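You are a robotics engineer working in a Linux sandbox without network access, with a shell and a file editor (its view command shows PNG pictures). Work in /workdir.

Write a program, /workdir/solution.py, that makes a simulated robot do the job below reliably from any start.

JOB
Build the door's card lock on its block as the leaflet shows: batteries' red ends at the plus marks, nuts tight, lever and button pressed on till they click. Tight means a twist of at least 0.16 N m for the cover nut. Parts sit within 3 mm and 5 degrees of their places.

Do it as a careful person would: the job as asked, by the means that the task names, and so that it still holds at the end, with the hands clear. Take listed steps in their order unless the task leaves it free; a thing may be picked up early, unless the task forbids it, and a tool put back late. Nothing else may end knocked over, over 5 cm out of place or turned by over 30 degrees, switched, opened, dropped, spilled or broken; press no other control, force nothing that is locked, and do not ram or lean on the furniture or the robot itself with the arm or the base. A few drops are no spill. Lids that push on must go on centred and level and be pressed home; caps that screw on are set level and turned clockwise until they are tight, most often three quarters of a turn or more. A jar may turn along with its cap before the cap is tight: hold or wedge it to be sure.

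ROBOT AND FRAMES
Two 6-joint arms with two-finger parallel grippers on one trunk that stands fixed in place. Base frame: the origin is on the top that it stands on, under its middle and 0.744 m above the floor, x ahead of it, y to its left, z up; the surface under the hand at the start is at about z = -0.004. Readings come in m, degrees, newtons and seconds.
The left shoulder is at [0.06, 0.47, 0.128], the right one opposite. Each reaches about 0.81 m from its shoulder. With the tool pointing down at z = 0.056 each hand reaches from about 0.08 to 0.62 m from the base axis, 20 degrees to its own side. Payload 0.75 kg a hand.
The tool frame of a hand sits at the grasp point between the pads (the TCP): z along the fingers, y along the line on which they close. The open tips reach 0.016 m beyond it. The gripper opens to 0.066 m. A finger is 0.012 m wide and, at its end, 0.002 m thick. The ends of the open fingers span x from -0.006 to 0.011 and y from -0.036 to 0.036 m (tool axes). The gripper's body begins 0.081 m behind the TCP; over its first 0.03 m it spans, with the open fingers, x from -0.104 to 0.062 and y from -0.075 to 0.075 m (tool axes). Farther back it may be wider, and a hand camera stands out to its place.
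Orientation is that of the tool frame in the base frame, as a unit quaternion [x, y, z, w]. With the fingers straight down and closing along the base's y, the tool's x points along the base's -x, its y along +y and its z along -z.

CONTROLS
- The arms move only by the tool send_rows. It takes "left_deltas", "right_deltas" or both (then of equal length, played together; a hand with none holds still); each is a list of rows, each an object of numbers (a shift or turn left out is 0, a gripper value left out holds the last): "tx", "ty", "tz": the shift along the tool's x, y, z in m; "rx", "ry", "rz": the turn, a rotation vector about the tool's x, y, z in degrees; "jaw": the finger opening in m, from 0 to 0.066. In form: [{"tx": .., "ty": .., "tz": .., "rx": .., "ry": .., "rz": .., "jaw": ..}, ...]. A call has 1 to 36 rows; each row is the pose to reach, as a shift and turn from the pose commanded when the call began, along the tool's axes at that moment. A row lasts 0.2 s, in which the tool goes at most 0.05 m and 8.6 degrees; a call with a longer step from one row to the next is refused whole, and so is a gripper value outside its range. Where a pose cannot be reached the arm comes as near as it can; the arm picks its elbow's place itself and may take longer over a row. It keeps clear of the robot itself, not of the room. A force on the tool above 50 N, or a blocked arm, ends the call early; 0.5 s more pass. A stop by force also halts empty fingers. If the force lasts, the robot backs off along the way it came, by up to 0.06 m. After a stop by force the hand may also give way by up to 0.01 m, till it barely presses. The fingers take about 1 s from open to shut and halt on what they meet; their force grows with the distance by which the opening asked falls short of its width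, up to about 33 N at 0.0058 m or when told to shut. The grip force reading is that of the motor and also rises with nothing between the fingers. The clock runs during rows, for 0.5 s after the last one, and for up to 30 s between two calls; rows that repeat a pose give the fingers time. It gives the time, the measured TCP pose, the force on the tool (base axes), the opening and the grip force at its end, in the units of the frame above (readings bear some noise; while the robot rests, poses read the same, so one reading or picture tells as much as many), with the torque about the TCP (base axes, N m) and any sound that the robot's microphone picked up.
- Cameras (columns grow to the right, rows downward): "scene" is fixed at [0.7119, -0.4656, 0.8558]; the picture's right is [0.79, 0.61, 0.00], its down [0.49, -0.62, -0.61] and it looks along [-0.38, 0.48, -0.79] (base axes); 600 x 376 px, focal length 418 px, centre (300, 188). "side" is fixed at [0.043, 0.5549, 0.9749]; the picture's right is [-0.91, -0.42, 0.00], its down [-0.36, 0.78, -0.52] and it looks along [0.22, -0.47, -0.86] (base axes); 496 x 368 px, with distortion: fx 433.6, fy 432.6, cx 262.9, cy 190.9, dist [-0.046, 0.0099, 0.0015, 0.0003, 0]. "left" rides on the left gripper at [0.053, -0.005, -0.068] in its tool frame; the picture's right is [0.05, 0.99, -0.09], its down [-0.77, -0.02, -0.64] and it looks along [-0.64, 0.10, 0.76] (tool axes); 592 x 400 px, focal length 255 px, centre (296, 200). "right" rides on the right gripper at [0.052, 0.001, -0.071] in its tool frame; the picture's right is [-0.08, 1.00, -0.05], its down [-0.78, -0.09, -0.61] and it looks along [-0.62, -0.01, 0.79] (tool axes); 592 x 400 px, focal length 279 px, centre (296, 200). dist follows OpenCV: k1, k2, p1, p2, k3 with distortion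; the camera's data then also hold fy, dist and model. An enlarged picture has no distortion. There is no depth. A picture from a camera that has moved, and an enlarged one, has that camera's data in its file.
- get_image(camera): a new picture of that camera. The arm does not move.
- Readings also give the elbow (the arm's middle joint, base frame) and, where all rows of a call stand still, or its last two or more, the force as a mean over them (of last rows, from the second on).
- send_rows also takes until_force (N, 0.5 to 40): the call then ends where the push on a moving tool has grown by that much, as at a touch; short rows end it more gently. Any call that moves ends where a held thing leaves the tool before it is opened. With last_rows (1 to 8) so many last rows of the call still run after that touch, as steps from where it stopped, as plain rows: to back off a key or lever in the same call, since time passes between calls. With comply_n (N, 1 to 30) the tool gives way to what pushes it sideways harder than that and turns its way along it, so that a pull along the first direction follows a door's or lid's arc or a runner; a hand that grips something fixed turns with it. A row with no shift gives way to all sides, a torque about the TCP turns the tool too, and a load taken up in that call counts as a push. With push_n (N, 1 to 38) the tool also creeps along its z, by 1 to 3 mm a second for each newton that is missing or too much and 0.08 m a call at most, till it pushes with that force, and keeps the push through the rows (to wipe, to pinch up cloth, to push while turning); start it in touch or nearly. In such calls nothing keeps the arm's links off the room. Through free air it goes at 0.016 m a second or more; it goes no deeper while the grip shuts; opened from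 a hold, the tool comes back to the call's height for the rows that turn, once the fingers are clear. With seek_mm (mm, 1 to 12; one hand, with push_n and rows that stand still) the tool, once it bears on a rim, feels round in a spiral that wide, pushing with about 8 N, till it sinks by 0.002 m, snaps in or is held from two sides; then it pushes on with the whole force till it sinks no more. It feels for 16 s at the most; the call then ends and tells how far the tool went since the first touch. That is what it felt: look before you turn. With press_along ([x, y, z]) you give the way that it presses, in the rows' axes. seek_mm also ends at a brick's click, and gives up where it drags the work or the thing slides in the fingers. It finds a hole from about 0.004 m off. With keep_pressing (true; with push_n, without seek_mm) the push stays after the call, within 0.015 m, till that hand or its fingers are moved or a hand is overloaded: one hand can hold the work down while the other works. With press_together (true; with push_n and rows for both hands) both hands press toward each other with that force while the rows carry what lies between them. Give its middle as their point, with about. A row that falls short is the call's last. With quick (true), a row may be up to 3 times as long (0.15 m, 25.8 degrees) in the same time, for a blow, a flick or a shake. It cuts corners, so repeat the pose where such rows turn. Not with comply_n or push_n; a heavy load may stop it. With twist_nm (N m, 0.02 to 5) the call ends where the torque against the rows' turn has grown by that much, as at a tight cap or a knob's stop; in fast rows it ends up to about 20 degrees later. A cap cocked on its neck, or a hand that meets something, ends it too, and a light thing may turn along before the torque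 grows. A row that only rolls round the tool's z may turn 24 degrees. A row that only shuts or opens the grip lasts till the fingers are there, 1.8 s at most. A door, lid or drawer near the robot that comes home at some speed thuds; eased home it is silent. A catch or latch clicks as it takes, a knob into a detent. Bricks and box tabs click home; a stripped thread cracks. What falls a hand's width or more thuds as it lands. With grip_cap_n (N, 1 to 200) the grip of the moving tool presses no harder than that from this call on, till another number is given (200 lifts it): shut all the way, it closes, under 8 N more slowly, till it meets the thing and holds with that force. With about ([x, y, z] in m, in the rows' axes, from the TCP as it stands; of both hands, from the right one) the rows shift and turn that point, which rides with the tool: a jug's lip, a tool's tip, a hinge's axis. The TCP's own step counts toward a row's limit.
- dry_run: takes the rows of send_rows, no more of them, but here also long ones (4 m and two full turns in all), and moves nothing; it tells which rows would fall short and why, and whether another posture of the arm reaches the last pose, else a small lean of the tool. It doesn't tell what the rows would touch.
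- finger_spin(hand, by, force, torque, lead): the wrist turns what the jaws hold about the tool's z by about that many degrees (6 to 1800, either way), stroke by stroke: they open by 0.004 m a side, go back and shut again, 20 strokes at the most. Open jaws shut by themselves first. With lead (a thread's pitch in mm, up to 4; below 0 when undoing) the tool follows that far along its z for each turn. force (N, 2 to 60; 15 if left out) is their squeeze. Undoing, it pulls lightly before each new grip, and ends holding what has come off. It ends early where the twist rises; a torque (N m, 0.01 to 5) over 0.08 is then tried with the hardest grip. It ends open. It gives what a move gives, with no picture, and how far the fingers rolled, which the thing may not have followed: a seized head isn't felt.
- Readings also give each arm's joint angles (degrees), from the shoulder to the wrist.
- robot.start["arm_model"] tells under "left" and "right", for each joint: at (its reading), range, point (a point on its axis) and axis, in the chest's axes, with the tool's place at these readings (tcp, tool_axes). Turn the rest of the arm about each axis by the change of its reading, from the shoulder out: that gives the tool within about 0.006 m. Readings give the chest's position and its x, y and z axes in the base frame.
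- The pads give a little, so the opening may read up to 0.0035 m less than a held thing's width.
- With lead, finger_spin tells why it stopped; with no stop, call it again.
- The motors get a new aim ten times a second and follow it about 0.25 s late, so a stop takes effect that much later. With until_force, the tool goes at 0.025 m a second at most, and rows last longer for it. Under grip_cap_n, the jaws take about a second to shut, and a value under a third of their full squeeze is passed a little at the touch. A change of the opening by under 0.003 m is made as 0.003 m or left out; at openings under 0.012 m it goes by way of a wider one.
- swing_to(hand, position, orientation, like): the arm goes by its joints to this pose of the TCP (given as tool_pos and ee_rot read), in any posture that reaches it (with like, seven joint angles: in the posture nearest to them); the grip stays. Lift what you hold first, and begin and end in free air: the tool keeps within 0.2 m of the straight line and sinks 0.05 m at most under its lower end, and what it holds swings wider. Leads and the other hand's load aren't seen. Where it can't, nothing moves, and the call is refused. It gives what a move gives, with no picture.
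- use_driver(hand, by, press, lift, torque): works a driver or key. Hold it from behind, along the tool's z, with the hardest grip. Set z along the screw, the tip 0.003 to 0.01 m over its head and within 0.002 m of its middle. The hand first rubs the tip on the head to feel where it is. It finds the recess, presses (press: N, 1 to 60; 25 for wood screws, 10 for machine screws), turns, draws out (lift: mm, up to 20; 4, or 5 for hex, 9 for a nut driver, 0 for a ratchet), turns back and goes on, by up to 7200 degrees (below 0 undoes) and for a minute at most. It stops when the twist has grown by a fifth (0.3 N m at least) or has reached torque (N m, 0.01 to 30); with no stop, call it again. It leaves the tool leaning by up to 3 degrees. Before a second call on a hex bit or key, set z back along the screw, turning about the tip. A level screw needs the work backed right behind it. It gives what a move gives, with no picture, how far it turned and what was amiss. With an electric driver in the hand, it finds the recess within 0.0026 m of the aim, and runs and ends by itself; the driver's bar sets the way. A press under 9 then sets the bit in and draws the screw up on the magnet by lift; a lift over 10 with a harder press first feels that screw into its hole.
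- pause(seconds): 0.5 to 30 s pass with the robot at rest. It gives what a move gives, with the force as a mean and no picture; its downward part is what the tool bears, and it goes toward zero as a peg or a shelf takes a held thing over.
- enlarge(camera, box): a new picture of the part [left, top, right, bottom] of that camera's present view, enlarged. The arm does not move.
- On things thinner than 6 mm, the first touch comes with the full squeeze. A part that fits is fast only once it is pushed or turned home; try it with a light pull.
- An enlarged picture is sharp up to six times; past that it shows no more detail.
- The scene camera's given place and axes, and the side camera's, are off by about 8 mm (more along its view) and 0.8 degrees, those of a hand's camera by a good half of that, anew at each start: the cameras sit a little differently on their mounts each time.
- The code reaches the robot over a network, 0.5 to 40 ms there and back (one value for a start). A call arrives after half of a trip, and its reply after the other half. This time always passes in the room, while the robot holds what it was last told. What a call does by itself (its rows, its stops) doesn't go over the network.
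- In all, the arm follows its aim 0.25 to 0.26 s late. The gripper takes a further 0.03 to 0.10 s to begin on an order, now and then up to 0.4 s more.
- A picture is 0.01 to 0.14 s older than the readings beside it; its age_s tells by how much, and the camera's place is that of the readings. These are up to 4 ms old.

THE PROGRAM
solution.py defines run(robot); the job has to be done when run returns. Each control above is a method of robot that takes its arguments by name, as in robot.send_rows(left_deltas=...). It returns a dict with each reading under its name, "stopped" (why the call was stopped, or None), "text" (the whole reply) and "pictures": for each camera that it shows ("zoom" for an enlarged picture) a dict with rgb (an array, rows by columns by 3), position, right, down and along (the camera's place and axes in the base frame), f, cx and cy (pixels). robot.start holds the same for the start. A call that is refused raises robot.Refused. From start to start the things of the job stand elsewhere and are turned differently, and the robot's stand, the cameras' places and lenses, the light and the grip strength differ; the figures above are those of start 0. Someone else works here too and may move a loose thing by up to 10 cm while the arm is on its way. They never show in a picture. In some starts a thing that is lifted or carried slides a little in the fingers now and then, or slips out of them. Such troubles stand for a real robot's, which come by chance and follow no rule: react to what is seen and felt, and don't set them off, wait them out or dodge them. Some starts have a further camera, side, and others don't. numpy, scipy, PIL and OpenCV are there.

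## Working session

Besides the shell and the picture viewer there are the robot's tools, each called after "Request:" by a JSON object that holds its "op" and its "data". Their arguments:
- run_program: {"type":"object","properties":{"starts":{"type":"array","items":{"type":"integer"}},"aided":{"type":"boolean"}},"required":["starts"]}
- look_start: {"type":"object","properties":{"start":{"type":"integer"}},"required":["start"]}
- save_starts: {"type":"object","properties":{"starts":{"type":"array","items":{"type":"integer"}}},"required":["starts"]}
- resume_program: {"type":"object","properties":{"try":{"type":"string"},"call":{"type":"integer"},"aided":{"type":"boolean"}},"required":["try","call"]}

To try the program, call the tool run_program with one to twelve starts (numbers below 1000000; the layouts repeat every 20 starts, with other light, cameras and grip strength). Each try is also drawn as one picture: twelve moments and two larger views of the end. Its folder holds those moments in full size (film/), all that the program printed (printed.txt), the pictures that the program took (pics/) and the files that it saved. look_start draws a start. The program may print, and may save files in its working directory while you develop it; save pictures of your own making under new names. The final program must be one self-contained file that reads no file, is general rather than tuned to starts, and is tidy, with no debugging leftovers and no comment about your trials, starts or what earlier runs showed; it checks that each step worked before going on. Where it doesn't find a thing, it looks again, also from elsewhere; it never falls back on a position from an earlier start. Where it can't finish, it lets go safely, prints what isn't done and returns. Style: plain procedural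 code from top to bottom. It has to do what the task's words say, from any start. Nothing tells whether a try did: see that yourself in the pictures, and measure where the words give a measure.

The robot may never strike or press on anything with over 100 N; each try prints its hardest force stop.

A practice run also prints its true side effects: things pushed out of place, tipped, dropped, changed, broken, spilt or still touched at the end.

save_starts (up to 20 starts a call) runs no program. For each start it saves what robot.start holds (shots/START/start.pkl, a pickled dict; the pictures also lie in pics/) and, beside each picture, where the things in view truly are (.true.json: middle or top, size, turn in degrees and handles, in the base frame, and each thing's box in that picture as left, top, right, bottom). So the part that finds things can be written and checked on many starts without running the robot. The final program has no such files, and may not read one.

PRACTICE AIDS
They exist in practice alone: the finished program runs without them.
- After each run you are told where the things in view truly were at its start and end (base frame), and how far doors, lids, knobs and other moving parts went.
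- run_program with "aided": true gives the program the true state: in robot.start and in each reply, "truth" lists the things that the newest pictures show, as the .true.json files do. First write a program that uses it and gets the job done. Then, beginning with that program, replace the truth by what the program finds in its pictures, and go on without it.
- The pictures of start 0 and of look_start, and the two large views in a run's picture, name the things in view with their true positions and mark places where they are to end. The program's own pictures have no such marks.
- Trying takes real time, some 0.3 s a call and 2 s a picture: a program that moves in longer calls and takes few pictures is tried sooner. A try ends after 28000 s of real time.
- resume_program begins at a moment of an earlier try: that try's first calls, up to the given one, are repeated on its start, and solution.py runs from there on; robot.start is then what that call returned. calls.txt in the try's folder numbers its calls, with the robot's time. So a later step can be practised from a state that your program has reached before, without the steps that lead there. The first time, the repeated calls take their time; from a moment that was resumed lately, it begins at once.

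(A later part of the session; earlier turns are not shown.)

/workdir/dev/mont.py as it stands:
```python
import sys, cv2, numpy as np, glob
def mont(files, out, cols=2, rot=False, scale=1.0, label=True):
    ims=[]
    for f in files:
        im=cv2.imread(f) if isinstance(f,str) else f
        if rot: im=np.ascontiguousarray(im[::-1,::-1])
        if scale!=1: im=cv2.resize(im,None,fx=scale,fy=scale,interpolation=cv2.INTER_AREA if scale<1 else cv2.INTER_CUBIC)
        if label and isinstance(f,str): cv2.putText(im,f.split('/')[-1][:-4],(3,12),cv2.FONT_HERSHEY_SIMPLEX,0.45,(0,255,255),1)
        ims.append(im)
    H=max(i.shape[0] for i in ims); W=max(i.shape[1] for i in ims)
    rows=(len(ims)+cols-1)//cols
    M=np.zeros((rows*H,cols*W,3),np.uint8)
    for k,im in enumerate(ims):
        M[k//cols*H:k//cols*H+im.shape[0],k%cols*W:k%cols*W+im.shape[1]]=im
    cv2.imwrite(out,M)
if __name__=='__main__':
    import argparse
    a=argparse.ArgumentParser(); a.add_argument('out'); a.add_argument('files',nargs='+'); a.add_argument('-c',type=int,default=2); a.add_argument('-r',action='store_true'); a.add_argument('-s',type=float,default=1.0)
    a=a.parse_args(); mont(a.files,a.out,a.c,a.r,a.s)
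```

```bash
cd /workdir && cat src/g_plan.py src/j_start.py
```

```text
# ---------------------------------------------------------------- choosing holds and ways

FINGER_TIP, PAD_MIDDLE, PAD_HALF = 16 * MM, 3 * MM, 6 * MM
PICK_RISE, APPROACH_GAP, RELEASE_GAP = 48 * MM, 13 * MM, 5 * MM
TILTS = tuple(range(-56, 57, 8))


def body_of(item):
    return PARTS[item['kind']]['body']


def middle_of(kind, pose):
    return carry(pose, np.array(PARTS[kind]['middle']) * MM)


def hand_of(opening):
    return hand_bulk(round(min(opening, OPEN) / MM))


def obstacles(work, skip=()):
    """The shapes and poses of all that stands on the table, but for the items to skip."""
    fixed = [(body, work['board']) for body in (BOARD, TABLE, FIXTURES, LEAFLET)] + [(BLOCK, work['block']), (ROBOT_FEET, np.eye(4))]
    loose = [item for item in work['items'] if item['pose'] is not None and not any(item is other for other in skip)]
    return fixed + [(body_of(item), item['pose']) for item in loose]


def on_board(work, points):
    """How far inside the board's edge each point lies, seen from above."""
    return -outside(carry(inverse(work['board']), np.reshape(points, (-1, 3))) * (1, 1, 0), {'planes': BOARD['planes'][:, :4]})


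def rested(work, kind, pose):
    """The pose raised or lowered till the part touches the board or the table."""
    points = carry(pose, PARTS[kind]['body']['points'])
    ground = work['board'][2, 3] + np.where(on_board(work, points) > 0, BOARD_TOP, TABLE_TOP) * MM
    return shift(0, 0, (ground - points[:, 2]).max()) @ pose


def hold_pose(grip, yaw, tilt):
    """The tool's pose in the part's frame, leaning by tilt about the line on which the fingers close."""
    slant = np.radians(tilt)
    depth = max((grip['at'][2] - grip['low'] - PAD_HALF * abs(np.sin(slant))) / max(np.cos(slant), 0.5), 3 * MM)
    return shift(grip['at']) @ turn(EZ, yaw) @ turn(EY, tilt) @ DOWN @ shift(-PAD_MIDDLE, 0, depth - FINGER_TIP)


def drawn_back(hold, pose, ground):
    """A hold on a tipped part at a pose, drawn back till the fingertips clear the ground."""
    corners = carry(pose @ hold, [(PAD_MIDDLE + x, 0, FINGER_TIP) for x in (-PAD_HALF, PAD_HALF)])
    return hold @ shift(0, 0, min(corners[:, 2].min() - ground - 0.8 * MM, 0) / max(-(pose @ hold)[2, 2], 0.5))


def lifted(tool, height):
    """The tool's pose moved up, as nearly straight as the plane between the fingers allows."""
    return shift(unit(EZ - tool[:3, 1] * tool[2, 1]) * height) @ tool


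def strain(arm, tool, rise, roll=0):
    """A cost for the arm's posture at a pose and at a rise above it; infinite if one is out of reach or leaves no room to roll."""
    cost = (angle(tool[:3, 2], -EZ) / 25) ** 2
    for pose in (tool, lifted(tool, rise)):
        q = joints_for(arm, pose)
        if min(joint_room(q), JOINT_HIGH[5] - arm['sense'] * q[5] - roll) < 2:
            return np.inf
        cost += (max(58 - q[2], 0) / 18) ** 2 + (max(20 - min((q - JOINT_LOW).min(), (JOINT_HIGH - q).min()), 0) / 18) ** 2
    return cost


def squeeze(tool, opening, things):
    """A cost for how little room the hand has at a pose and on its way up; infinite if it would touch."""
    hand = hand_of(opening)
    if clearance(hand, tool, things, 1 * MM) < 0.2 * MM:
        return np.inf
    room = min(clearance(hand, lifted(tool, height), things, 7 * MM) for height in (6 * MM, 20 * MM, 40 * MM))
    return np.inf if room < 0.5 * MM else (7 - room / MM) ** 2 / 8


def cheapest(options):
    """The best of some options (cost, further cost, choice); the further cost is a function, called only where it can matter."""
    best = (np.inf, None)
    for cost, further, choice in sorted(options, key=lambda option: option[0]):
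        if cost >= best[0]:
            break
        best = min(best, (cost + further(), choice), key=lambda pair: pair[0])
    return best


def seats_for(work, item, goal, hold):
    """The poses that count as the goal, with a cost for each: turned by the part's symmetry, and leaning where that may be."""
    turned = [goal['pose'] @ turn(EZ, yaw) for yaw in range(0, 360, PARTS[item['kind']]['period'] or 15)]
    leaning = [(1 + (by / 16) ** 2, rested(work, item['kind'], pose @ turn(hold[:3, 1], by))) for pose in turned for by in goal.get('leans', ())]
    return [(0, pose) for pose in turned] + leaning


def best_seat(work, arm, item, goal, hold, width):
    """The best pose in which to put down a part that is held like this, with its cost."""
    nested = [other for other in work['items'] if item['kind'] == 'battery' and other['step'] is not None]
    things = obstacles(work, [item] + nested)
    return cheapest([(cost + strain(arm, pose @ hold, goal['hover'], goal.get('roll', 0)), functools.partial(squeeze, pose @ hold, width + RELEASE_GAP, things), pose)
                     for cost, pose in seats_for(work, item, goal, hold)])


def best_move(work, item, start, goal):
    """The best way to carry a part from a pose to a goal, with its cost: the arm, the grip and the tool's pose on the part."""
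    things, period, known, options = obstacles(work, [item]), PARTS[item['kind']]['period'] or 15, {}, []
    ground, tipped = carry(start, body_of(item)['points'])[:, 2].min(), start[2, 2] < 0.7

    def further(arm, grip, hold, key):
        if key not in known:
            known[key] = best_seat(work, arm, item, goal, hold, grip['width'])[0]
        return known[key] + (squeeze(start @ hold, grip['width'] + APPROACH_GAP, things) if known[key] < np.inf else 0)

    for grip in PARTS[item['kind']]['grips']:
        for yaw in grip['yaws'] if grip['fits'] or 'seat' not in goal else ():
            if tipped and abs((start @ turn(EZ, yaw))[2, 1]) > 0.2:
                continue
            for tilt in goal.get('tilts', TILTS):
                hold = drawn_back(hold_pose(grip, yaw, tilt), start, ground) if tipped else hold_pose(grip, yaw, tilt)
                for arm in work['arms'].values():
                    later = functools.partial(further, arm, grip, hold, (arm['name'], grip['width'], tilt, yaw % period))
                    options.append((strain(arm, start @ hold, PICK_RISE), later, (arm, grip, hold)))
    return cheapest(options)


def free_spots(work, item, tip=0):
    """Poses in which the part would rest on the flat, upright or tipped, clear of all else: a few between the arms and one before each."""
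    kind, body = item['kind'], body_of(item)
    things = [thing for thing in obstacles(work, [item]) if thing[0] is not BOARD and thing[0] is not TABLE]
    places = sorted(((x, y) for x in np.arange(0.13, 0.36, 0.015) for y in np.arange(-0.12, 0.121, 0.03)), key=lambda p: np.hypot(p[0] - 0.24, p[1] / 2))
    spots = []
    for ahead, aside, count in ((0, 0, 3), (0.08, 0.26, 1), (0.08, -0.26, 1)):
        for yaw in range(0, 360 if tip else PARTS[kind]['period'] or 1, 45):
            found, facing = [], turn(EZ, heading(work['block'][:3, 0]) + yaw) @ turn(EY, tip)
            for x, y in places:
                if len(found) < count and all(np.linalg.norm((x + ahead, y + aside) - carry(other, body['middle'])[:2]) > 0.05 for other in found):
                    pose = rested(work, kind, shift(x + ahead, y + aside, 0) @ facing @ shift(-body['middle']))
                    inside = on_board(work, carry(pose, body['points']))
                    if (inside.min() > 2 * MM or inside.max() < -15 * MM) and clearance(body, pose, things) > 18 * MM:
                        found.append(pose)
            spots += found
    return spots


def best_way(work, item, start, goal):
    """The best way from a pose to a goal, straight or by way of standing on a free spot: its cost, its first move and where that ends."""
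    best = (*best_move(work, item, start, goal), goal)
    if best[0] > 9:
        leans = (-24, -12, 12, 24) if start[2, 2] < 0.7 and item['kind'] != 'spindle' else ()
        onward = [(best_move(work, item, pose, goal)[0], pose) for pose in free_spots(work, item)]
        for later, pose in sorted(onward, key=lambda pair: pair[0]):
            if later + 4 < best[0]:
                stop = {'pose': pose, 'hover': 30 * MM, 'leans': leans}
                cost, move = best_move(work, item, start, stop)
                best = min(best, (cost + later + 3, move, stop), key=lambda way: way[0])
    return best


def plan_move(work, item, goal):
    """The next carry that brings a part towards its goal, or None: the arm, the grip, the tool's pose on the part and where it ends.

    A tipped part that is hard to right as it lies is first laid down elsewhere."""
    best = best_way(work, item, item['pose'], goal)
    if best[0] > 22 and item['pose'][2, 2] < 0.7:
        for pose in free_spots(work, item, PARTS[item['kind']].get('tips', [0])[0]):
            stop = {'pose': pose, 'hover': 30 * MM, 'tilts': range(-160, 161, 8)}
            cost, move = best_move(work, item, item['pose'], stop)
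            if cost + 15 < best[0]:
                best = min(best, (cost + best_way(work, item, pose, goal)[0] + 3, move, stop), key=lambda way: way[0])
    return (*best[1], best[2]) if best[0] < np.inf else None


def raised(arm, q, height):
    """A posture that holds the hand higher by about so much."""
    straight_up = joints_for(arm, shift(0, 0, height) @ tool_at(arm, q))
    if joint_room(straight_up) > 8:
        return straight_up
    back = np.degrees(height / np.linalg.norm(tool_at(arm, q)[:2, 3] - arm['shoulder'][:2]))
    return np.clip(q + (0, -back, 0, 0, back, 0), JOINT_LOW, JOINT_HIGH)


def rise(arm, height):
    """Takes the hand up, as straight as the arm allows."""
    try:
        glide(arm, lifted(tool_at(arm), height), 0.008, free=False)
    except Trouble:
        follow(arm, sweep(arm, arm['q'], raised(arm, arm['q'], height)), free=False)


def travel(work, arm, goal):
    """Takes the hand to a pose by a way that keeps it and its load clear of everything."""
    other = next(a for a in work['arms'].values() if a is not arm)
    things = obstacles(work, [arm['held']['item']] if arm['held'] else []) + [(hand_of(OPEN), tool_at(other))]
    bodies = [(hand_of(max(arm['opening'], arm['jaw'])), np.eye(4))]
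    if arm['held']:
        bodies.append((body_of(arm['held']['item']), arm['held']['pose']))

    def room(q):
        return min(clearance(body, tool_at(arm, q) @ place, things, 20 * MM) for body, place in bodies)

    if arm['lost'] and room(arm['q']) > 10 * MM:
        regain_track(arm)
    arm['trim'] = np.eye(4)
    start, end = arm['q'], joints_for(arm, goal)
    if joint_room(end) < 0:
        raise Trouble('a pose is out of reach')
    need, routes = min(20 * MM, 0.9 * room(start), 0.9 * room(end)), []
    for first, last in ((0, 0), (0, 0.06), (0.06, 0), (0.06, 0.06), (0.12, 0.06), (0.06, 0.12), (0.12, 0.12), (0.2, 0.2)):
        stops = [start] + [raised(arm, q, height) for q, height in ((start, first), (end, last)) if height] + [end]
        path = [q for a, b in zip(stops, stops[1:]) for q in sweep(arm, a, b)]
        routes.append((min(map(room, path)), path))
        if routes[-1][0] >= need:
            break
    least, path = max(routes, key=lambda route: route[0])
    if least < min(need, 4 * MM):
        raise Trouble('there is no clear way for the hand')
    if follow(arm, path)['stopped']:
        raise Trouble('the hand met something on its way')
    arm['parked'] = False


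def parking_pose(arm):
    return shift(0.29, 0.42 * arm['side'], 0.21) @ turn(EZ, -20 * arm['side']) @ DOWN


def park(work, arm):
    if not arm.get('parked'):
        travel(work, arm, parking_pose(arm))
        arm['parked'] = True


def take_turn(work, arm):
    """Gets the other arm out of this one's way."""
    park(work, next(a for a in work['arms'].values() if a is not arm))

# ---------------------------------------------------------------- getting to know the arms and the block

def study_block(work, arm):
    """Looks at the block from several sides, to find it and the errors in this arm's readings."""
    side, count = arm['side'], 0
    for x, yaw, tilt, roll, far in ((60, -10, -10, 0, 0.29), (60, -70, -20, 0, 0.26), (100, -120, -5, 10, 0.24), (80, -30, -30, -15, 0.24),
                                    (90, 30, 0, -15, 0.24), (70, -40, 0, -20, 0.21), (110, 150, 25, 0, 0.22), (110, -170, 20, 15, 0.22)):
        q = joints_for(arm, view_pose(arm, carry(work['block'], (-side * x * MM, 0, 0)), yaw * side, tilt, roll * side, far))
        if joint_room(q) < 0:
            continue
        follow(arm, sweep(arm, arm['q'], q))
        known = bool(work['views'])
        seen, share, _ = find_block(arm, snap(arm), work['block'], 0.04 if known else 0.13, range(-8, 9, 2) if known else range(-21, 22, 3))
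        if share > 0.42:
            if not known:
                pose = camera_at(arm) @ seen
                work['block'] = shift(pose[:3, 3]) @ turn(EZ, heading(pose[:3, 0]))
            work['views'].append((arm, arm['q'], seen))
            calibrate_arms(work)
            count += 1
    arm['parked'] = False
    if count < 2:
        raise Trouble('the block was not found')


def get_ready(work):
    """Finds each hand camera's true place, the errors of the arms and the block."""
    for arm in work['arms'].values():
        follow(arm, sweep(arm, arm['q'], joints_for(arm, parking_pose(arm))))
        find_mount(arm)
    for arm in work['arms'].values():
        study_block(work, arm)
        work['board'] = work['block']
        park(work, arm)


# ---------------------------------------------------------------- the job

ATTEMPTS = 8


def clear_hands(work):
    for arm in work['arms'].values():
        for _ in range(3):
            with contextlib.suppress(Trouble):
                clear_hand(work, arm)
                break


def see_through(work, step):
    """Does a step, beginning it afresh after each trouble."""
    for attempts_left in range(ATTEMPTS, 0, -1):
        try:
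            return do_step(work, step)
        except Trouble as trouble:
            if attempts_left == 1:
                raise
            print(f'Once more: {trouble}.')
            clear_hands(work)


def run(robot):
    about = shift(0.4, 0.03, 0.052) @ turn(EZ, -90)
    work = {'arms': {name: new_arm(robot, name) for name in ('left', 'right')}, 'views': [], 'block': about, 'board': about,
            'items': [{'kind': step['kind'], 'pose': None, 'step': None, 'measured': 0, 'last seen': None} for step in STEPS]}
    to_do = list(STEPS)
    try:
        get_ready(work)
        find_parts(work)
        while to_do:
            see_through(work, to_do[0])
            to_do.pop(0)
        print('The lock is built.')
    except Trouble as trouble:
        print(f"Stopped because {trouble}.  Not fitted: {', '.join(step['kind'] for step in to_do)}.")
        clear_hands(work)
    for arm in work['arms'].values():
        with contextlib.suppress(Trouble):
            park(work, arm)
```

```bash
cd /workdir && cat dev/hooks.py dev/lg.sh dev/b1.py; grep -H "TROUBLE" runs/038_*/log.txt | cut -c1-170
```

```text
import pickle, time, traceback, os
np.set_printoptions(precision=2,suppress=True,linewidth=200)
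LOG=open('log.txt','w'); STATE={'n':0,'t':0,'calls':0,'truth':{},'draw':True}; MOVES=[]
def log(*a): print(f"[{STATE['calls']} {STATE['t']:.0f}s]",*a,file=LOG,flush=True)
def mmdeg(g): return np.r_[g[:3]*1000,np.degrees(g[3:])]
def drawn(pic,items,screens=(),tag=''):
    im=cv2.cvtColor(pic['rgb'],cv2.COLOR_RGB2BGR); cols=[(255,0,255),(0,255,255),(255,255,0),(0,128,255),(0,255,0)]
    for k,it in enumerate(items):
        body,pose=it[:2]; P,A,_=seen_edges(body,pose,it[2] if len(it)>2 else screens); P=carry(pose,P); at=project(pic,P)
        for u,z in zip(at,P[:,2]):
            if z>0 and np.abs(u).max()<5000: cv2.circle(im,(int(round(u[0]*16)),int(round(u[1]*16))),12,cols[k%5],-1,cv2.LINE_AA,4)
    STATE['n']+=1; name=f"o{STATE['calls']:04d}_{tag}.jpg"; cv2.imwrite(name,np.ascontiguousarray(im[::-1,::-1]),[1,88]); return name
class Spy:
    def __init__(s,r): s.r=r; s.start=r.start; s.Refused=r.Refused
    def __getattr__(s,k):
        f=getattr(s.r,k)
        def g(**kw):
            STATE['calls']+=1; r=f(**kw); STATE['last']=r
            if r.get('truth'): STATE['truth']=r['truth']
            if 't' in r: STATE['t']=r['t']
            if k in('get_image','enlarge'): STATE['npic']=STATE.get('npic',0)+1
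            if k not in('get_image','enlarge'):
                extra=[l for l in r['text'].splitlines() if not l.startswith(('t:','left_','right_','chest','stops so','left joints','right joints'))]
                if extra or r.get('stopped') or any(o in kw for o in('seek_mm','push_n','torque')) or 'sound' in r['text'].lower() or 'heard' in r['text'].lower(): log('   reply',k,{a:b for a,b in kw.items() if 'deltas' not in a},r.get('stopped'),' | '.join(extra)[:400])
            return r
        return g
def wrapfn(name):
    def deco(w):
        f=globals()[name]; globals()[name]=lambda *a,**k: w(f,*a,**k)
    return deco
def rel(work,pose): return mmdeg(gap(np.eye(4),inverse(work['block'])@pose))
def shares(): s=STATE['shares'] or [0]; return '%.2f/%.2f'%(s[0],max(s[1:],default=0))
@wrapfn('snap')
def _(f,*a,**k):
    STATE['pic']=f(*a,**k); STATE['fits']=[]
    if 'work' in STATE:
        with open('snaps.pkl','ab') as o: pickle.dump(dict(call=STATE['calls'],npic=STATE['npic'],arm=a[0]['name'],f=STATE['pic']['f'],centre=STATE['pic']['centre'],work=bare(STATE['work'])),o)
    return STATE['pic']
@wrapfn('fit')
def _(f,pics,body,pose,screens=(),*a,**k):
    r=f(pics,body,pose,screens,*a,**k); STATE['fit']=(body,r[0],screens); STATE['share']=r[1]; STATE.setdefault('shares',[]).append(r[1]); return r
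@wrapfn('plan_move')
def _(f,work,item,goal):
    t=time.process_time(); r=f(work,item,goal)
    if r is None: log('plan',item['kind'],'NONE',item['pose'][:3,3],'tilt %.0f'%angle(item['pose'][:3,2],EZ),'cpu %.1f'%(time.process_time()-t)); return r
    arm,grip,hold,stop=r
    log('plan',item['kind'],arm['name'],'w',grip['width']*1000,'tilt %.0f'%np.degrees(np.arcsin(-hold[2,0])),'direct' if stop is goal else ('via',stop['pose'][:3,3]),'q',joints_for(arm,item['pose']@hold).round(),'cpu %.1f'%(time.process_time()-t)); return r
@wrapfn('measure')
def _(f,work,arm,item):
    p=item['pose']; r=f(work,arm,item)
    log(' measure',item['kind'],r,'share %.2f'%item.get('measured',0),'moved',mmdeg(gap(p,item['pose'])),'tilt %.1f'%angle(item['pose'][:3,2],EZ),'rest %.1f'%((item['pose'][2,3]-rested(work,item['kind'],item['pose'])[2,3])*1000))
    drawn(STATE['pic'],[(body_of(item),inverse(camera_at(arm))@item['pose'])],screens_for(work,arm,item['pose'][:3,3],[item]),'m_'+item['kind']); return r
@wrapfn('measure_held')
def _(f,arm,pic):
    h=arm['held']; p=h['pose']; STATE['shares']=[]
    try: return f(arm,pic)
    finally:
        STATE['fit']=(body_of(h['item']),inverse(arm['mount'])@h['pose'],[finger_screen(arm)]); log(' held share',shares(),'open %.1f'%(arm['opening']*1000),'moved',mmdeg(gap(p,h['pose']))); STATE['fits'].append(STATE['fit']); drawn(pic,STATE['fits'],tag='h_'+h['item']['kind'])
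@wrapfn('measure_lock')
def _(f,work,arm,pic,*a):
    p=tool_at(arm); STATE['shares']=[]
    try: return f(work,arm,pic,*a)
    finally:
        STATE['fit']=(STATE['fit'][0],inverse(camera_at(arm))@work['block'],STATE['fit'][2]); s=shares(); STATE['shares']=[]; log(' lock share',s,'trim',mmdeg(gap(p,tool_at(arm)))); STATE['fits'].append(STATE['fit']); drawn(pic,STATE['fits'],tag='h_'+arm['held']['item']['kind'] if arm['held'] else 'c')
@wrapfn('glide')
def _(f,arm,goal,pace=0.012,free=True,**k):
    r=f(arm,goal,pace,free,**k); log('  glide' if free else '  feel ','err',mmdeg(gap(goal,tool_at(arm))),'F',arm['force'],'z %.1f'%(tool_at(arm)[2,3]*1000)); return r
@wrapfn('travel')
def _(f,work,arm,goal):
    t=STATE['t']; r=f(work,arm,goal); log('  travel',arm['name'],'err',mmdeg(gap(goal,tool_at(arm))),'q',arm['q'].round(),'took %.0f'%(STATE['t']-t)); return r
@wrapfn('measure_seated')
def _(f,work,arm,item,seat,d):
    sc,p=r=f(work,arm,item,seat,d)
    log('SEATED',item['kind'],'share',shares(),'score %.2f'%sc,'off',mmdeg(gap(seat,nearest_turn(item['kind'],p,seat))),arm['clicked'])
    drawn(STATE['pic'],STATE['fits']+[(body_of(item),inverse(camera_at(arm))@work['block']@p,STATE['fit'][2])],tag='c_'+item['kind']); return r
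@wrapfn('do_step')
def _(f,work,step):
    n=[s is step for s in STEPS].index(True); save(work,str(n)); log('STEP',n,step['kind'],'cpu %.0f'%time.process_time())
    try: return f(work,step)
    except Trouble as e: log('TROUBLE',e,[fr.name for fr in traceback.extract_tb(e.__traceback__) if fr.name[0] not in '_<']); raise
@wrapfn('new_view')
def _(f,work,arm,pic):
    v=f(work,arm,pic); v['call']=STATE['calls']; STATE['views'].append(v); return v
@wrapfn('find_parts')
def _(f,work,*a):
    lost=missing(work); STATE['views']=[]; t=time.process_time()
    try: return f(work,*a)
    finally:
        V=[]
        for v in STATE['views']:
            pic=v['picture']; name=f"v{v['call']:04d}_pan.jpg"; cv2.imwrite(name,pic['rgb'][...,::-1],[1,95,cv2.IMWRITE_JPEG_SAMPLING_FACTOR,cv2.IMWRITE_JPEG_SAMPLING_FACTOR_444])
            V.append(dict(file=name,tag='pan',f=pic['f'],centre=pic['centre'],arm=v['arm']['name'],q=v['arm']['q'],sightings=v['sightings']))
        pickle.dump(V,open(f"views_{STATE['calls']}.pkl",'wb')); sc={id(p):s for v in V for s,k,p in v['sightings']}
        log('FOUND',len(V),'views cpu %.0f'%(time.process_time()-t),'; '.join(i['kind']+(' NONE' if i['pose'] is None else ' %.2f %s t%.0f'%(sc.get(id(i['pose']),1),(middle_of(i['kind'],i['pose'])*1000).round().astype(int),angle(i['pose'][:3,2],EZ))) for i in lost))
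def bare(work): return dict(work,arms={n:{k:v for k,v in a.items() if k!='robot'} for n,a in work['arms'].items()},views=[],calls=STATE['calls'])
def save(work,tag):
    STATE['work']=work
    pickle.dump(bare(work),open(f"state_{STATE['calls']}_{tag}.pkl",'wb'))
def restore(robot):
    import base64,zlib
    work=pickle.loads(zlib.decompress(base64.b64decode(SAVED)))
    for a in work['arms'].values(): a['robot']=robot; a.setdefault('load',0); a.setdefault('lost',True); a['lag']*=np.abs(a['lag']).max()<0.6
    STATE['calls']=work.get('calls',CALL0); return work
CALL0=0
FORCES=[]
@wrapfn('drive')
def _(f,arm,aims,**k):
    r=f(arm,aims,**k); FORCES.append((arm['name'],arm['q'].copy(),arm['command'].copy(),arm['force'].copy(),np.array(r[arm['name']+'_wrist_torque']),arm['way'].copy())); return r
@wrapfn('press')
def _(f,arm,goal,force):
    r=f(arm,goal,force); log('  PRESS',force,'err',mmdeg(gap(goal,tool_at(arm))),'F',arm['force']); return r
@wrapfn('relax')
def _(f,arm):
    T=tool_at(arm); r=f(arm); log('  relax moved',mmdeg(gap(T,tool_at(arm))),'F',arm['force']); return r
@wrapfn('twist_on')
def _(f,arm,n):
    r=f(arm,n)
    if n==0: STATE.setdefault('tw',[]).append(round(r,2)); return r
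    log('  twist %.3f'%r,'q6 %.1f'%arm['q'][5],tool_at(arm)[:3,3]*1000,'open %.1f'%(arm['opening']*1000),'F',arm['force']); return r
@wrapfn('reach_back')
def _(f,work,arm,item):
    log('  stroke end q6 %.0f'%arm['q'][5],'nut in tool',(inverse(tool_at(arm))@item['pose'])[:3,3]*1000,'open %.1f'%(arm['opening']*1000),'F',arm['force'],np.array(STATE.pop('tw',[]))[::2])
    try: return f(work,arm,item)
    finally: log('  nut share %.2f'%STATE['share'],rel(work,item['pose'])[:3]); drawn(STATE['pic'],[STATE['fit']],tag='n')
#!/bin/bash
# lg.sh run start from to
awk -v a=$3 -v b=$4 '{n=substr($1,2)+0} n>=a && n<=b' /workdir/runs/$1_start$2/log.txt | sed -E 's/ +/ /g; s/\[ /[/g; s/ \]/]/g; s/^\[([0-9]+) [0-9]+s\]/\1/; s/([0-9]\.[0-9])[0-9]( |\])/\1\2/g' | cut -c1-${5:-150}
import re,sys,glob
for d in sys.argv[1:]:
    cur=None; out=[]
    for l in open(d+'/log.txt'):
        m=re.search(r'STEP (\d+) (\w+)',l)
        if m:
            if out: print(d[-2:],cur,' '.join(out))
            cur=m.group(1) if m.group(2)=='battery' else None; out=[]
        if not cur: continue
        nums=lambda s:[float(x) for x in re.findall(r'-?\d+\.?\d*',s)]
        if 'plan' in l and 'tilt' in l: out.append('t'+re.search(r'tilt (-?\d+)',l).group(1))
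        if 'feel' in l:
            e=nums(l.split('err')[1]); out.append('f(%.1f,%.0f)'%(e[2],e[8]))
        if 'PRESS' in l:
            e=nums(l.split('PRESS')[1]); out.append('P(%.1f,%.0f)'%(e[3],e[9]))
        if 'SEATED' in l:
            e=nums(l.split('off')[1]); out.append('S[%.1f %.0f]'%(e[2],e[4]))
runs/038_start78/log.txt:[195 395s] TROUBLE the circuit has moved ['do_step', 'bring', 'take_hold']
runs/038_start78/log.txt:[307 596s] TROUBLE the battery does not sit as it should ['do_step', 'check_seated']
runs/038_start78/log.txt:[325 622s] TROUBLE the lock can't be made out ['do_step', 'bring', 'insert', 'come_over']
runs/038_start78/log.txt:[339 659s] TROUBLE the battery is not where it was ['do_step', 'bring', 'take_hold']
runs/038_start78/log.txt:[358 769s] TROUBLE no hand can take the battery as it lies ['do_step', 'bring', 'take_hold']
runs/038_start79/log.txt:[406 754s] TROUBLE the nut is not where it was ['do_step', 'bring', 'take_hold']
runs/038_start80/log.txt:[196 376s] TROUBLE the circuit is not in the fingers as it should be ['do_step', 'bring', 'take_hold', 'check_grip']
runs/038_start80/log.txt:[211 404s] TROUBLE the circuit is not in the fingers as it should be ['do_step', 'bring', 'take_hold', 'check_grip']
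runs/038_start80/log.txt:[227 442s] TROUBLE the circuit is not in the fingers as it should be ['do_step', 'bring', 'take_hold', 'check_grip']
runs/038_start80/log.txt:[238 481s] TROUBLE the circuit is not where it was ['do_step', 'bring', 'take_hold']
runs/038_start81/log.txt:[349 642s] TROUBLE the battery does not sit as it should ['do_step', 'check_seated']
runs/038_start81/log.txt:[351 658s] TROUBLE the battery is not where it was ['do_step', 'bring', 'take_hold']
runs/038_start81/log.txt:[405 725s] TROUBLE no battery was found ['do_step', 'next_part']
runs/038_start81/log.txt:[458 790s] TROUBLE no battery was found ['do_step', 'next_part']
runs/038_start83/log.txt:[636 1178s] TROUBLE the lever has moved ['do_step', 'bring', 'take_hold']
runs/038_start84/log.txt:[270 515s] TROUBLE the battery is not where it was ['do_step', 'bring', 'take_hold']
runs/038_start85/log.txt:[99 200s] TROUBLE the cassette is not where it was ['do_step', 'bring', 'take_hold']
runs/038_start85/log.txt:[212 396s] TROUBLE the circuit is not in the fingers as it should be ['do_step', 'bring', 'take_hold', 'check_grip']
runs/038_start85/log.txt:[235 450s] TROUBLE the circuit is not in the fingers as it should be ['do_step', 'bring', 'take_hold', 'check_grip']
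runs/038_start85/log.txt:[255 527s] TROUBLE the circuit is not where it was ['do_step', 'bring', 'take_hold']
runs/038_start85/log.txt:[319 678s] TROUBLE no circuit was found ['do_step', 'next_part']
runs/038_start86/log.txt:[118 242s] TROUBLE the bush is not where it was ['do_step', 'bring', 'take_hold']
runs/038_start86/log.txt:[697 1292s] TROUBLE the button is not in the fingers as it should be ['do_step', 'bring', 'take_hold', 'check_grip']
runs/038_start86/log.txt:[707 1316s] TROUBLE a move was refused (row 4 steps farther than a row can; nothing moved) ['do_step', 'bring', 'take_hold', 'glide', 'follow', '
runs/038_start86/log.txt:[718 1342s] TROUBLE the button is not in the fingers as it should be ['do_step', 'bring', 'take_hold', 'check_grip']
runs/038_start86/log.txt:[744 1448s] TROUBLE the button is not where it was ['do_step', 'bring', 'take_hold']
runs/038_start87/log.txt:[321 572s] TROUBLE there is no clear way for the hand ['do_step', 'bring', 'take_hold', 'travel']
runs/038_start87/log.txt:[323 577s] TROUBLE there is no clear way for the hand ['do_step', 'bring', 'take_hold', 'travel']
runs/038_start87/log.txt:[323 577s] TROUBLE there is no clear way for the hand ['do_step', 'bring', 'take_hold', 'travel']
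runs/038_start87/log.txt:[323 577s] TROUBLE there is no clear way for the hand ['do_step', 'bring', 'take_hold', 'travel']
runs/038_start89/log.txt:[354 687s] TROUBLE the battery does not sit as it should ['do_step', 'check_seated']
runs/038_start89/log.txt:[415 822s] TROUBLE no hand can take the battery as it lies ['do_step', 'bring', 'take_hold']
runs/038_start89/log.txt:[478 957s] TROUBLE no hand can take the battery as it lies ['do_step', 'bring', 'take_hold']
runs/038_start89/log.txt:[541 1092s] TROUBLE no hand can take the battery as it lies ['do_step', 'bring', 'take_hold']
runs/038_start96/log.txt:[122 253s] TROUBLE the bush is not where it was ['do_step', 'bring', 'take_hold']
runs/038_start96/log.txt:[280 542s] TROUBLE there is no clear way for the hand ['do_step', 'bring', 'take_hold', 'travel']
runs/038_start96/log.txt:[282 548s] TROUBLE there is no clear way for the hand ['do_step', 'bring', 'take_hold', 'travel']
runs/038_start96/log.txt:[282 548s] TROUBLE there is no clear way for the hand ['do_step', 'bring', 'take_hold', 'travel']
runs/038_start96/log.txt:[282 548s] TROUBLE there is no clear way for the hand ['do_step', 'bring', 'take_hold', 'travel']
```

```bash
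cd /workdir && python3 dev/b1.py runs/038_* | cut -c1-260
```

```text
78 7 t0 f(0.5,-6) f(1.1,4) f(0.8,1) P(-0.0,7) f(0.9,-4) S[4.7 -1] f(0.8,6) P(-0.7,18) f(2.1,-4) S[0.1 -0]
78 8 t16 f(1.2,-4) f(1.2,4) f(1.9,5) P(0.1,4) f(1.8,-5) S[10.1 -1] S[10.9 2]
78 8 t0 f(-4.4,-5) f(0.4,-5) f(15.4,28) f(-2.2,-4)
78 8 t0 f(2.0,-3)
79 7 t0 f(-0.4,-6) f(1.7,3) f(3.1,4) P(1.1,8) f(2.4,-4) S[1.8 -1] f(6.5,9) P(1.7,18) P(1.6,29) P(1.5,42) f(-2.5,-5) S[0.1 -0]
79 8 t0 f(-1.6,-6) f(2.0,3) f(2.4,5) P(1.7,10) P(-2.9,13) f(-0.3,-5) S[3.3 -1] f(1.7,9) P(-0.7,15) f(-0.6,-3) S[-0.0 0]
79 9 t0 f(-0.8,-6) f(-0.4,5) f(0.3,4) P(-2.0,6) f(2.8,-4) S[4.3 1] f(2.3,6) P(-0.9,13) f(1.2,-5) S[0.1 0]
81 7 t-8 f(-1.7,-6) f(2.0,3) f(2.5,3) P(-0.5,6) f(1.0,-3) S[4.6 -1] f(2.4,6) P(-2.1,12) f(0.3,-5) S[-0.1 0]
81 8 t0 f(0.6,-5) f(1.5,3) f(2.0,5) P(0.7,7) f(0.5,-5) S[5.9 -0] f(2.3,8) P(-2.1,13) f(0.7,-4) S[0.0 0]
81 9 t0 f(-0.8,-6) f(-0.0,5) f(1.4,5) P(-2.0,5) f(-0.6,-7) S[-0.0 -0] S[9.8 -0]
81 9 t-8 f(-1.9,-5)
82 7 t0 f(-1.5,-6) f(0.7,5) f(1.9,8) P(1.3,10) P(-0.8,16) f(-0.8,-5) S[4.1 0] f(2.5,10) P(-0.9,13) f(0.1,-6) S[-0.1 -0]
82 8 t0 f(0.5,-6) f(1.8,4) f(2.0,7) P(-0.4,5) f(-0.5,-4) S[5.1 -1] f(2.8,6) P(-0.9,15) f(-1.5,-5) S[-0.0 0]
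82 9 t-16 f(0.4,-6) f(2.0,4) f(-0.2,-7) t0 f(-0.2,-6) f(0.8,4) f(1.1,8) P(-0.3,5) f(1.2,-6) S[5.0 -0] f(3.4,9) P(-1.4,14) f(-0.9,-5) S[0.1 0]
83 7 t8 f(-1.4,-6) f(0.7,4) f(3.5,1) P(-0.1,5) f(3.0,-3) S[4.5 -0] f(2.6,6) P(-1.1,13) f(-1.7,-4) S[0.1 0]
83 8 t0 f(-2.0,-6) f(1.0,3) f(2.5,3) P(-0.5,6) f(1.0,-5) S[4.7 1] f(3.4,6) P(-0.7,13) f(0.6,-4) S[-0.2 -0]
83 9 t0 f(-0.1,-6) f(1.7,4) f(3.0,-0) P(-1.6,4) f(4.3,-4) S[6.9 -1] f(2.6,5) P(-0.7,15) f(-0.3,-4) S[-0.1 0]
84 7 t0 f(-2.7,-5)
84 7 t0 f(-0.5,-6) f(1.0,7) f(2.4,7) P(0.1,7) f(-0.9,-4) S[5.3 -0] f(2.5,8) P(-0.8,18) f(-0.2,-4) S[-0.0 -0]
84 8 t0 f(0.1,-6) f(0.8,6) f(1.9,6) P(-0.8,8) f(-0.3,-5) S[4.4 0] f(2.1,6) P(-0.8,15) f(-2.4,-5) S[0.1 -0]
84 9 t0 f(-0.9,-6) f(1.9,4) f(2.7,6) P(-0.1,7) f(1.4,-5) S[5.6 1] f(-0.9,5) P(-0.9,15) f(-0.5,-6) S[-0.1 -0]
86 7 t0 f(-0.4,-5) f(1.4,4) f(2.6,5) P(-0.4,6) f(-0.6,-5) S[4.3 -1] f(2.4,5) P(-1.5,14) f(-0.0,-6) S[0.0 0]
86 8 t0 f(-0.1,-6) f(2.1,3) f(2.1,2) P(-0.4,6) f(-0.5,-6) S[5.6 -0] f(1.7,3) P(-1.3,15) f(-1.4,-5) S[-0.1 -0]
86 9 t0 f(-0.8,-6) f(1.3,3) f(2.0,4) P(-0.7,6) f(-0.4,-5) S[5.7 1] f(2.0,7) P(-0.8,17) f(-0.2,-5) S[-0.0 0]
87 7 t0 f(-1.8,-7) f(1.4,4) f(2.6,4) P(-1.5,8) f(-0.8,-5) S[3.1 -1] f(2.0,8) P(-0.9,18) f(1.2,-6) S[-0.0 -0]
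87 8 t0 f(-0.5,-5) f(1.3,4) f(2.7,5) P(-0.9,6) f(3.4,-5) S[4.8 0] f(3.2,6) P(-1.2,12) f(-1.1,-6) S[-0.2 0]
87 9 t8 f(0.6,-5)
87 9 t8
87 9 t8
89 7 t16 f(0.0,-6) f(1.6,7) f(3.0,6) P(2.2,8) P(0.5,16) f(3.9,-5) S[5.8 0] f(5.0,11) P(3.0,20) P(-0.5,24) f(-0.0,-6) S[-0.1 0]
89 8 t0 t-32 f(-1.8,-6) f(0.7,5) f(1.1,-6) t-8 f(-1.3,-6) f(1.4,6) f(2.0,9) P(-0.3,6) f(-0.1,-5) S[7.9 -5] f(-0.1,2) P(-3.1,12) f(0.9,-0) S[-0.0 -0] S[8.9 3]
89 8 t0 t0 t0 t0 f(3.1,-5)
89 8 t0 t0 t0 t0 f(-2.1,-2)
96 7 t0 f(-1.1,-5) f(0.4,5) f(1.3,5) P(-1.1,10) f(-0.1,-6) S[4.3 -0] f(1.5,4) P(-1.5,17) f(0.2,-5) S[-0.2 -0]
96 8 t-24 f(-2.1,-4)
96 8 t-24
96 8 t-24
```

```bash
cd /workdir && dev/lg.sh 038 78 282 308 170; echo; dev/lg.sh 038 81 325 350 170; echo;  dev/lg.sh 038 89 322 355 170; ls runs/038_start78 | grep -E "o0(28|29|30)"; ls runs/038_start81 | grep -E "o03[2-5]"; ls runs/038_start89 | grep -E "o03[2-5]"
```

```text
282 lock share 0.52/0.5 trim [0.5 0.2 -0.2 0.0 -0. -0.2]
282 SEATED battery share 0.60/0.6 score 0.6 off [0.0 -0.4 0.1 -0. -0.1 0.2] False
282 STEP 8 battery cpu 106
282 plan battery right w 14.0 tilt 16 direct q [20. 43. 64. -3. 77. 7.] cpu 0.1
283 travel right err [-0.1 -2.0 -0.3 -0.2 0.0 0.0] q [20. 41. 59. -3. 85. 7.] took 8
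284 measure battery True share 0.6 moved [-0.1 1.3 0.4 0.2 -1.4 -0.2] tilt 20.6 rest -1.4
285 glide err [0.2 0.4 -0.2 -0.2 -0.0 -0.1] F [14.1 4.7 -1.8] z 45.9
286 measure battery True share 0.6 moved [0.0 0.1 0.5 -0.0 0.0 0.0] tilt 20.7 rest -0.9
287 glide err [-0.2 -0.0 0.1 0.1 0.1 0.0] F [2.2 1.3 7.] z 20.3
289 feel err [2.1 -4.0 1.2 -0.2 -0.1 -0.2] F [5.2 2.5 -4.5] z 33.8
290 glide err [0.3 -0.0 0.9 -0.2 -0.1 0.0] F [2.9 1.6 -5.6] z 69.5
291 held share 0.63/0.8 open 12.6 moved [0.6 0.0 -2.3 -0.0 1.3 -0.1]
292 travel right err [-0.5 0.4 -0.5 0.0 0.2 -0.1] q [41. 17. 94. 8. 51. -63.] took 8
293 held share 0.72/0.7 open 12.6 moved [0.0 0.0 -0.0 -0.0 0.0 -0.1]
293 lock share 0.54/0.5 trim [1.0 0.0 0.2 -0.1 0.1 0.0]
294 glide err [0.6 -0.3 -0.4 0.0 0. -0.1] F [-0.1 0.7 2.3] z 92.0
295 held share 0.73/0.7 open 12.6 moved [0.0 -0.0 -0.0 0.0 0. 0.0]
295 lock share 0.49/0.0 trim [-0.0 0.0 -0.0 -0.0 0.0 0.0]
296 glide err [0.0 -0.9 -0.3 -0.1 0.0 -0.0] F [0.3 -0.2 2.5] z 88.9
297 glide err [-0.5 0.0 -0.6 -0.2 0.2 0.0] F [-1. -0.1 1.6] z 86.2
298 feel err [0.7 -0.4 1.1 -0.0 -0.3 0.1] F [0. 0.3 3.5] z 79.6
299 feel err [1.3 -0.1 1.9 0.1 -0.5 0.0] F [0.9 1.2 5.3] z 78.9
300 PRESS 3 err [0.5 -1.5 0.1 -0.0 -0.2 0.1] F [0.2 -0.8 3.6]
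301 relax moved [0.1 -0. 0. 0. -0. 0.] F [-0.8 0.2 -2.2]
303 feel err [-0.5 1.6 1.8 0.0 -0.3 0.6] F [0.3 1.6 -5.2] z 95.7
304 glide err [0.1 -0.5 1.4 0.2 -0.3 0.3] F [0.7 0.8 -5.] z 121.0
305 lock share 0.29/0.2 trim [0. 0. 0. 0. 0. 0.]
305 SEATED battery share 0.08/0.1 score 0.1 off [-0.0 0.9 10.0 -0.0 -0.8 -3.8] False
306 travel right err [0.0 -1.1 1.6 -0.0 -0.0 0.0] q [46. 26. 66. -3. 87. -76.] took 3
307 lock share 0.26/0.2 trim [0. 0. 0. 0. 0. 0.]
307 SEATED battery share 0.10/0.2 score 0.2 off [0.1 -0.5 10.8 0.2 2.0 -10.8] False
307 TROUBLE the battery does not sit as it should ['do_step', 'check_seated']
307 STEP 8 battery cpu 110
307 plan battery right w 14.0 tilt 0 direct q [45. 28. 78. -2. 71. -42.] cpu 0.2
308 travel right err [0.1 1.9 -2.1 0.0 -0.0 0.0] q [45. 27. 71. -2. 79. -42.] took 4

325 measure battery True share 0.8 moved [3.9 0.9 0.8 -0.1 0.2 -0.1] tilt 0.4 rest 0.6
326 glide err [-0.1 -0.3 -0.9 -0.2 0.1 0.2] F [0. -0.1 3.4] z 44.9
327 measure battery True share 0.7 moved [-0.0 0.0 0.0 -0.1 0.1 -0.0] tilt 0.6 rest 0.6
328 glide err [1.0 0.0 0.6 -0.1 -0.0 0.3] F [0. 0.2 3.] z 27.9
329 glide err [0.8 -0.0 -0.3 -0.2 0.0 0.3] F [0.8 -1.3 4.] z 26.9
331 feel err [-0.6 -0.3 -0.8 -0.4 0.1 0.0] F [0.9 1.2 -6.5] z 38.0
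332 glide err [-0.5 -0.2 1.1 0. 0.0 0.0] F [1.6 5.9 -2.9] z 76.0
333 held share 0.76/0.7 open 12.5 moved [-0.4 0.0 -0.0 0. -0.0 0.1]
334 travel right err [-1.2 -0.6 -0.8 0.1 0.2 -0.1] q [59. 39. 54. -8. 80. 154.] took 6
335 held share 0.70/0.7 open 12.5 moved [0.0 0.0 -0.0 0. -0.0 0.0]
335 lock share 0.54/0.5 trim [-0.8 -0.7 0.5 0.2 -0.2 -0.1]
336 glide err [-0.2 0.5 -1.3 -0.1 -0.0 0.0] F [0.4 2. 3.3] z 94.5
337 held share 0.78/0.7 open 12.5 moved [-0.0 -0. 0.0 0. 0.0 0.0]
337 lock share 0.59/0.0 trim [-0.0 -0.2 0. -0.0 -0.0 0.]
338 glide err [0.0 0.3 -0.4 -0.0 -0.0 0.0] F [1.3 1.6 2.4] z 92.2
339 glide err [0.1 -0.2 -0.4 -0.0 -0.0 0.0] F [1.7 1.9 3.3] z 89.8
340 feel err [0.3 -0.3 -0.0 -0.0 -0.0 -0.3] F [2.9 3.7 4.9] z 81.8
341 feel err [0.5 -0.0 1.3 0.0 -0.1 -0.0] F [0.3 1.2 4.7] z 81.7
342 PRESS 3 err [0.9 -0.2 -1.9 0.1 -0.0 0.0] F [-1.3 -2.9 5.3]
343 relax moved [0.0 -0.1 0.1 -0.0 0.0 -0.] F [0.8 1.5 0.8]
345 feel err [6.1 -1.5 -0.6 0.1 -0.2 -0.1] F [3.2 2. -7.] z 91.8
346 glide err [-0.0 1.5 1.4 0.3 -0.2 -0.1] F [4. 7.2 -2.] z 119.4
347 lock share 0.21/0.2 trim [0. 0. 0. 0. 0. 0.]
347 SEATED battery share 0.19/0.2 score 0.1 off [-0.0 -0.1 -0.0 -0. -0.0 -1.0] False
348 travel right err [0.7 -0.0 1.9 -0.1 0.0 -0.0] q [62. 35. 51. -13. 86. 66.] took 5
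349 lock share 0.18/0.3 trim [0.9 0.8 0.2 0.2 -0.1 -0.1]
349 SEATED battery share 0.17/0.3 score 0.3 off [-0.3 1.2 9.7 -0. -0.3 -0.9] False
349 TROUBLE the battery does not sit as it should ['do_step', 'check_seated']
349 STEP 9 battery cpu 72
349 plan battery right w 50.0 tilt -8 ('via', array([0.19, -0. , 0.0])) q [59. 42. 54. -7. 79. -115.] cpu 8.1
350 travel right err [-1.4 0.1 0.2 0.3 -0.2 0.1] q [59. 41. 46. -7. 87. -116.] took 17

322 glide err [-0.7 0.3 0.8 -0.0 0.1 0.2] F [-0.5 3.3 3.9] z 12.9
324 feel err [0.2 -0.7 -1.2 -0.2 0.1 -0.5] F [0.2 -0.9 -6.] z 21.6
325 glide err [1.2 0.5 -0.0 -0.2 -0.1 -0.6] F [0.4 0.2 -6.6] z 58.8
326 held share 0.79/0.8 open 12.7 moved [-0.1 0.0 0.2 -0.0 -0.0 0.2]
328 travel right err [0.1 -2.1 -2.9 -0.3 0.2 0.0] q [51. 38. 57. -3. 72. 136.] took 11
329 held share 0.69/0.6 open 12.7 moved [0.0 0.0 -0.0 -0.0 -0.0 0.0]
329 lock share 0.53/0.5 trim [-1.2 -0.3 0.8 -0.1 -0.0 -0.4]
330 glide err [1.0 0.1 1.7 0.0 -0.1 -0.0] F [0.6 2.3 3.4] z 95.1
331 held share 0.64/0.6 open 12.7 moved [0.0 -0.0 0.0 -0.0 0.0 0.1]
331 lock share 0.51/0.0 trim [-0.2 0.1 0.0 -0.0 0. -0.0]
332 glide err [0.0 -0.5 -0.3 -0.0 -0.0 -0.1] F [2.4 2.9 3.3] z 89.8
333 glide err [0.4 0. 0.7 0.0 -0.1 -0.1] F [1.1 1.6 3.] z 88.5
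334 feel err [0.7 0.6 1.4 0.1 0.0 0.2] F [2.5 3.2 6.3] z 80.8
335 feel err [0.5 0.6 2. 0.2 -0.0 0.2] F [5.6 6.6 9.] z 79.9
336 PRESS 3 err [0.8 0.6 -0.2 0.4 -0.1 0.1] F [-1.7 -2.8 6.]
337 relax moved [0. 0. 0.0 0.0 0.0 0.0] F [8.1 10.2 2.8]
339 feel err [0.2 0. -0.1 -0.0 0.0 -0.1] F [0.1 -0.7 -5.2] z 91.3
340 glide err [-0.2 0.2 0.4 0.0 0.0 0.0] F [1.6 1.5 -4.5] z 117.5
341 lock share 0.14/0.1 trim [0. 0. 0. 0. 0. 0.]
341 SEATED battery share 0.12/0.3 score 0.2 off [-0.6 1.8 7.9 -0.0 -4.7 -0.4] False
343 travel right err [0.3 -0.3 -2.5 -0.3 -0.2 0.1] q [47. 41. 52. 10. 76. 131.] took 2
344 lock share 0.27/0.2 trim [0. 0. 0. 0. 0. 0.]
345 glide err [-0.8 0.8 1.7 0.2 -0.0 0.2] F [2.1 3.1 2.6] z 97.7
346 glide err [0.8 -0.2 -0.4 0.1 -0.0 0.1] F [-1. -1.1 1.7] z 95.5
347 feel err [0.0 -0.3 -0.1 0.0 0.0 0.] F [-3.6 -2.3 1.7] z 84.9
348 PRESS 8 err [-0.3 -0.5 -3.1 -0.1 0.4 0.0] F [-3.4 -2.3 12.4]
349 relax moved [-0.3 -0.2 0.5 0. 0.1 0.1] F [-2.7 -4.9 -0.2]
350 feel err [0.6 -0.3 0.9 0.2 -0.2 0.0] F [2.3 2.1 -0.2] z 96.9
351 glide err [-0.6 -0.1 -1.4 0.4 -0.0 0.1] F [0.2 0.4 -5.] z 117.6
352 lock share 0.19/0.2 trim [0. 0. 0. 0. 0. 0.]
352 SEATED battery share 0.11/0.1 score 0.0 off [-0.0 0.2 -0.0 0. -0.0 0.6] False
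353 travel right err [-0.3 -0.3 5.4 0.3 -0.2 -0.2] q [55. 30. 59. -8. 77. 24.] took 6
354 lock share 0.29/0.2 trim [0. 0. 0. 0. 0. 0.]
354 SEATED battery share 0.11/0.3 score 0.1 off [-1.6 0.4 8.9 0.0 2.6 -0.8] False
354 TROUBLE the battery does not sit as it should ['do_step', 'check_seated']
354 STEP 8 battery cpu 85
355 travel right err [-0.9 0.0 -0.6 -0.5 0.2 -0.0] q [53. 22. 59. -1. 93. -0.] took 3
o0282_c.jpg
o0282_c_battery.jpg
o0284_m_battery.jpg
o0286_m_battery.jpg
o0291_h_battery.jpg
o0293_h_battery.jpg
o0295_h_battery.jpg
o0305_c.jpg
o0305_c_battery.jpg
o0307_c.jpg
o0307_c_battery.jpg
o0309_m_battery.jpg
o0323_c.jpg
o0323_c_battery.jpg
o0325_m_battery.jpg
o0327_m_battery.jpg
o0333_h_battery.jpg
o0335_h_battery.jpg
o0337_h_battery.jpg
o0347_c.jpg
o0347_c_battery.jpg
o0349_c.jpg
o0349_c_battery.jpg
o0351_m_battery.jpg
o0321_m_battery.jpg
o0326_h_battery.jpg
o0329_h_battery.jpg
o0331_h_battery.jpg
o0341_c.jpg
o0341_c_battery.jpg
o0344_c.jpg
o0352_c.jpg
o0352_c_battery.jpg
o0354_c.jpg
o0354_c_battery.jpg
```

```bash
cd /workdir && rm -f v/a.png && python3 dev/mont.py v/a.png runs/038_start78/o0295_h_battery.jpg runs/038_start78/o0305_c.jpg runs/038_start78/o0307_c.jpg runs/038_start81/o0337_h_battery.jpg runs/038_start81/o0347_c.jpg runs/038_start81/o0349_c.jpg runs/038_start89/o0331_h_battery.jpg runs/038_start89/o0341_c.jpg runs/038_start89/o0344_c.jpg -c 3 -s 1.0
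```

```text
(no output)
```

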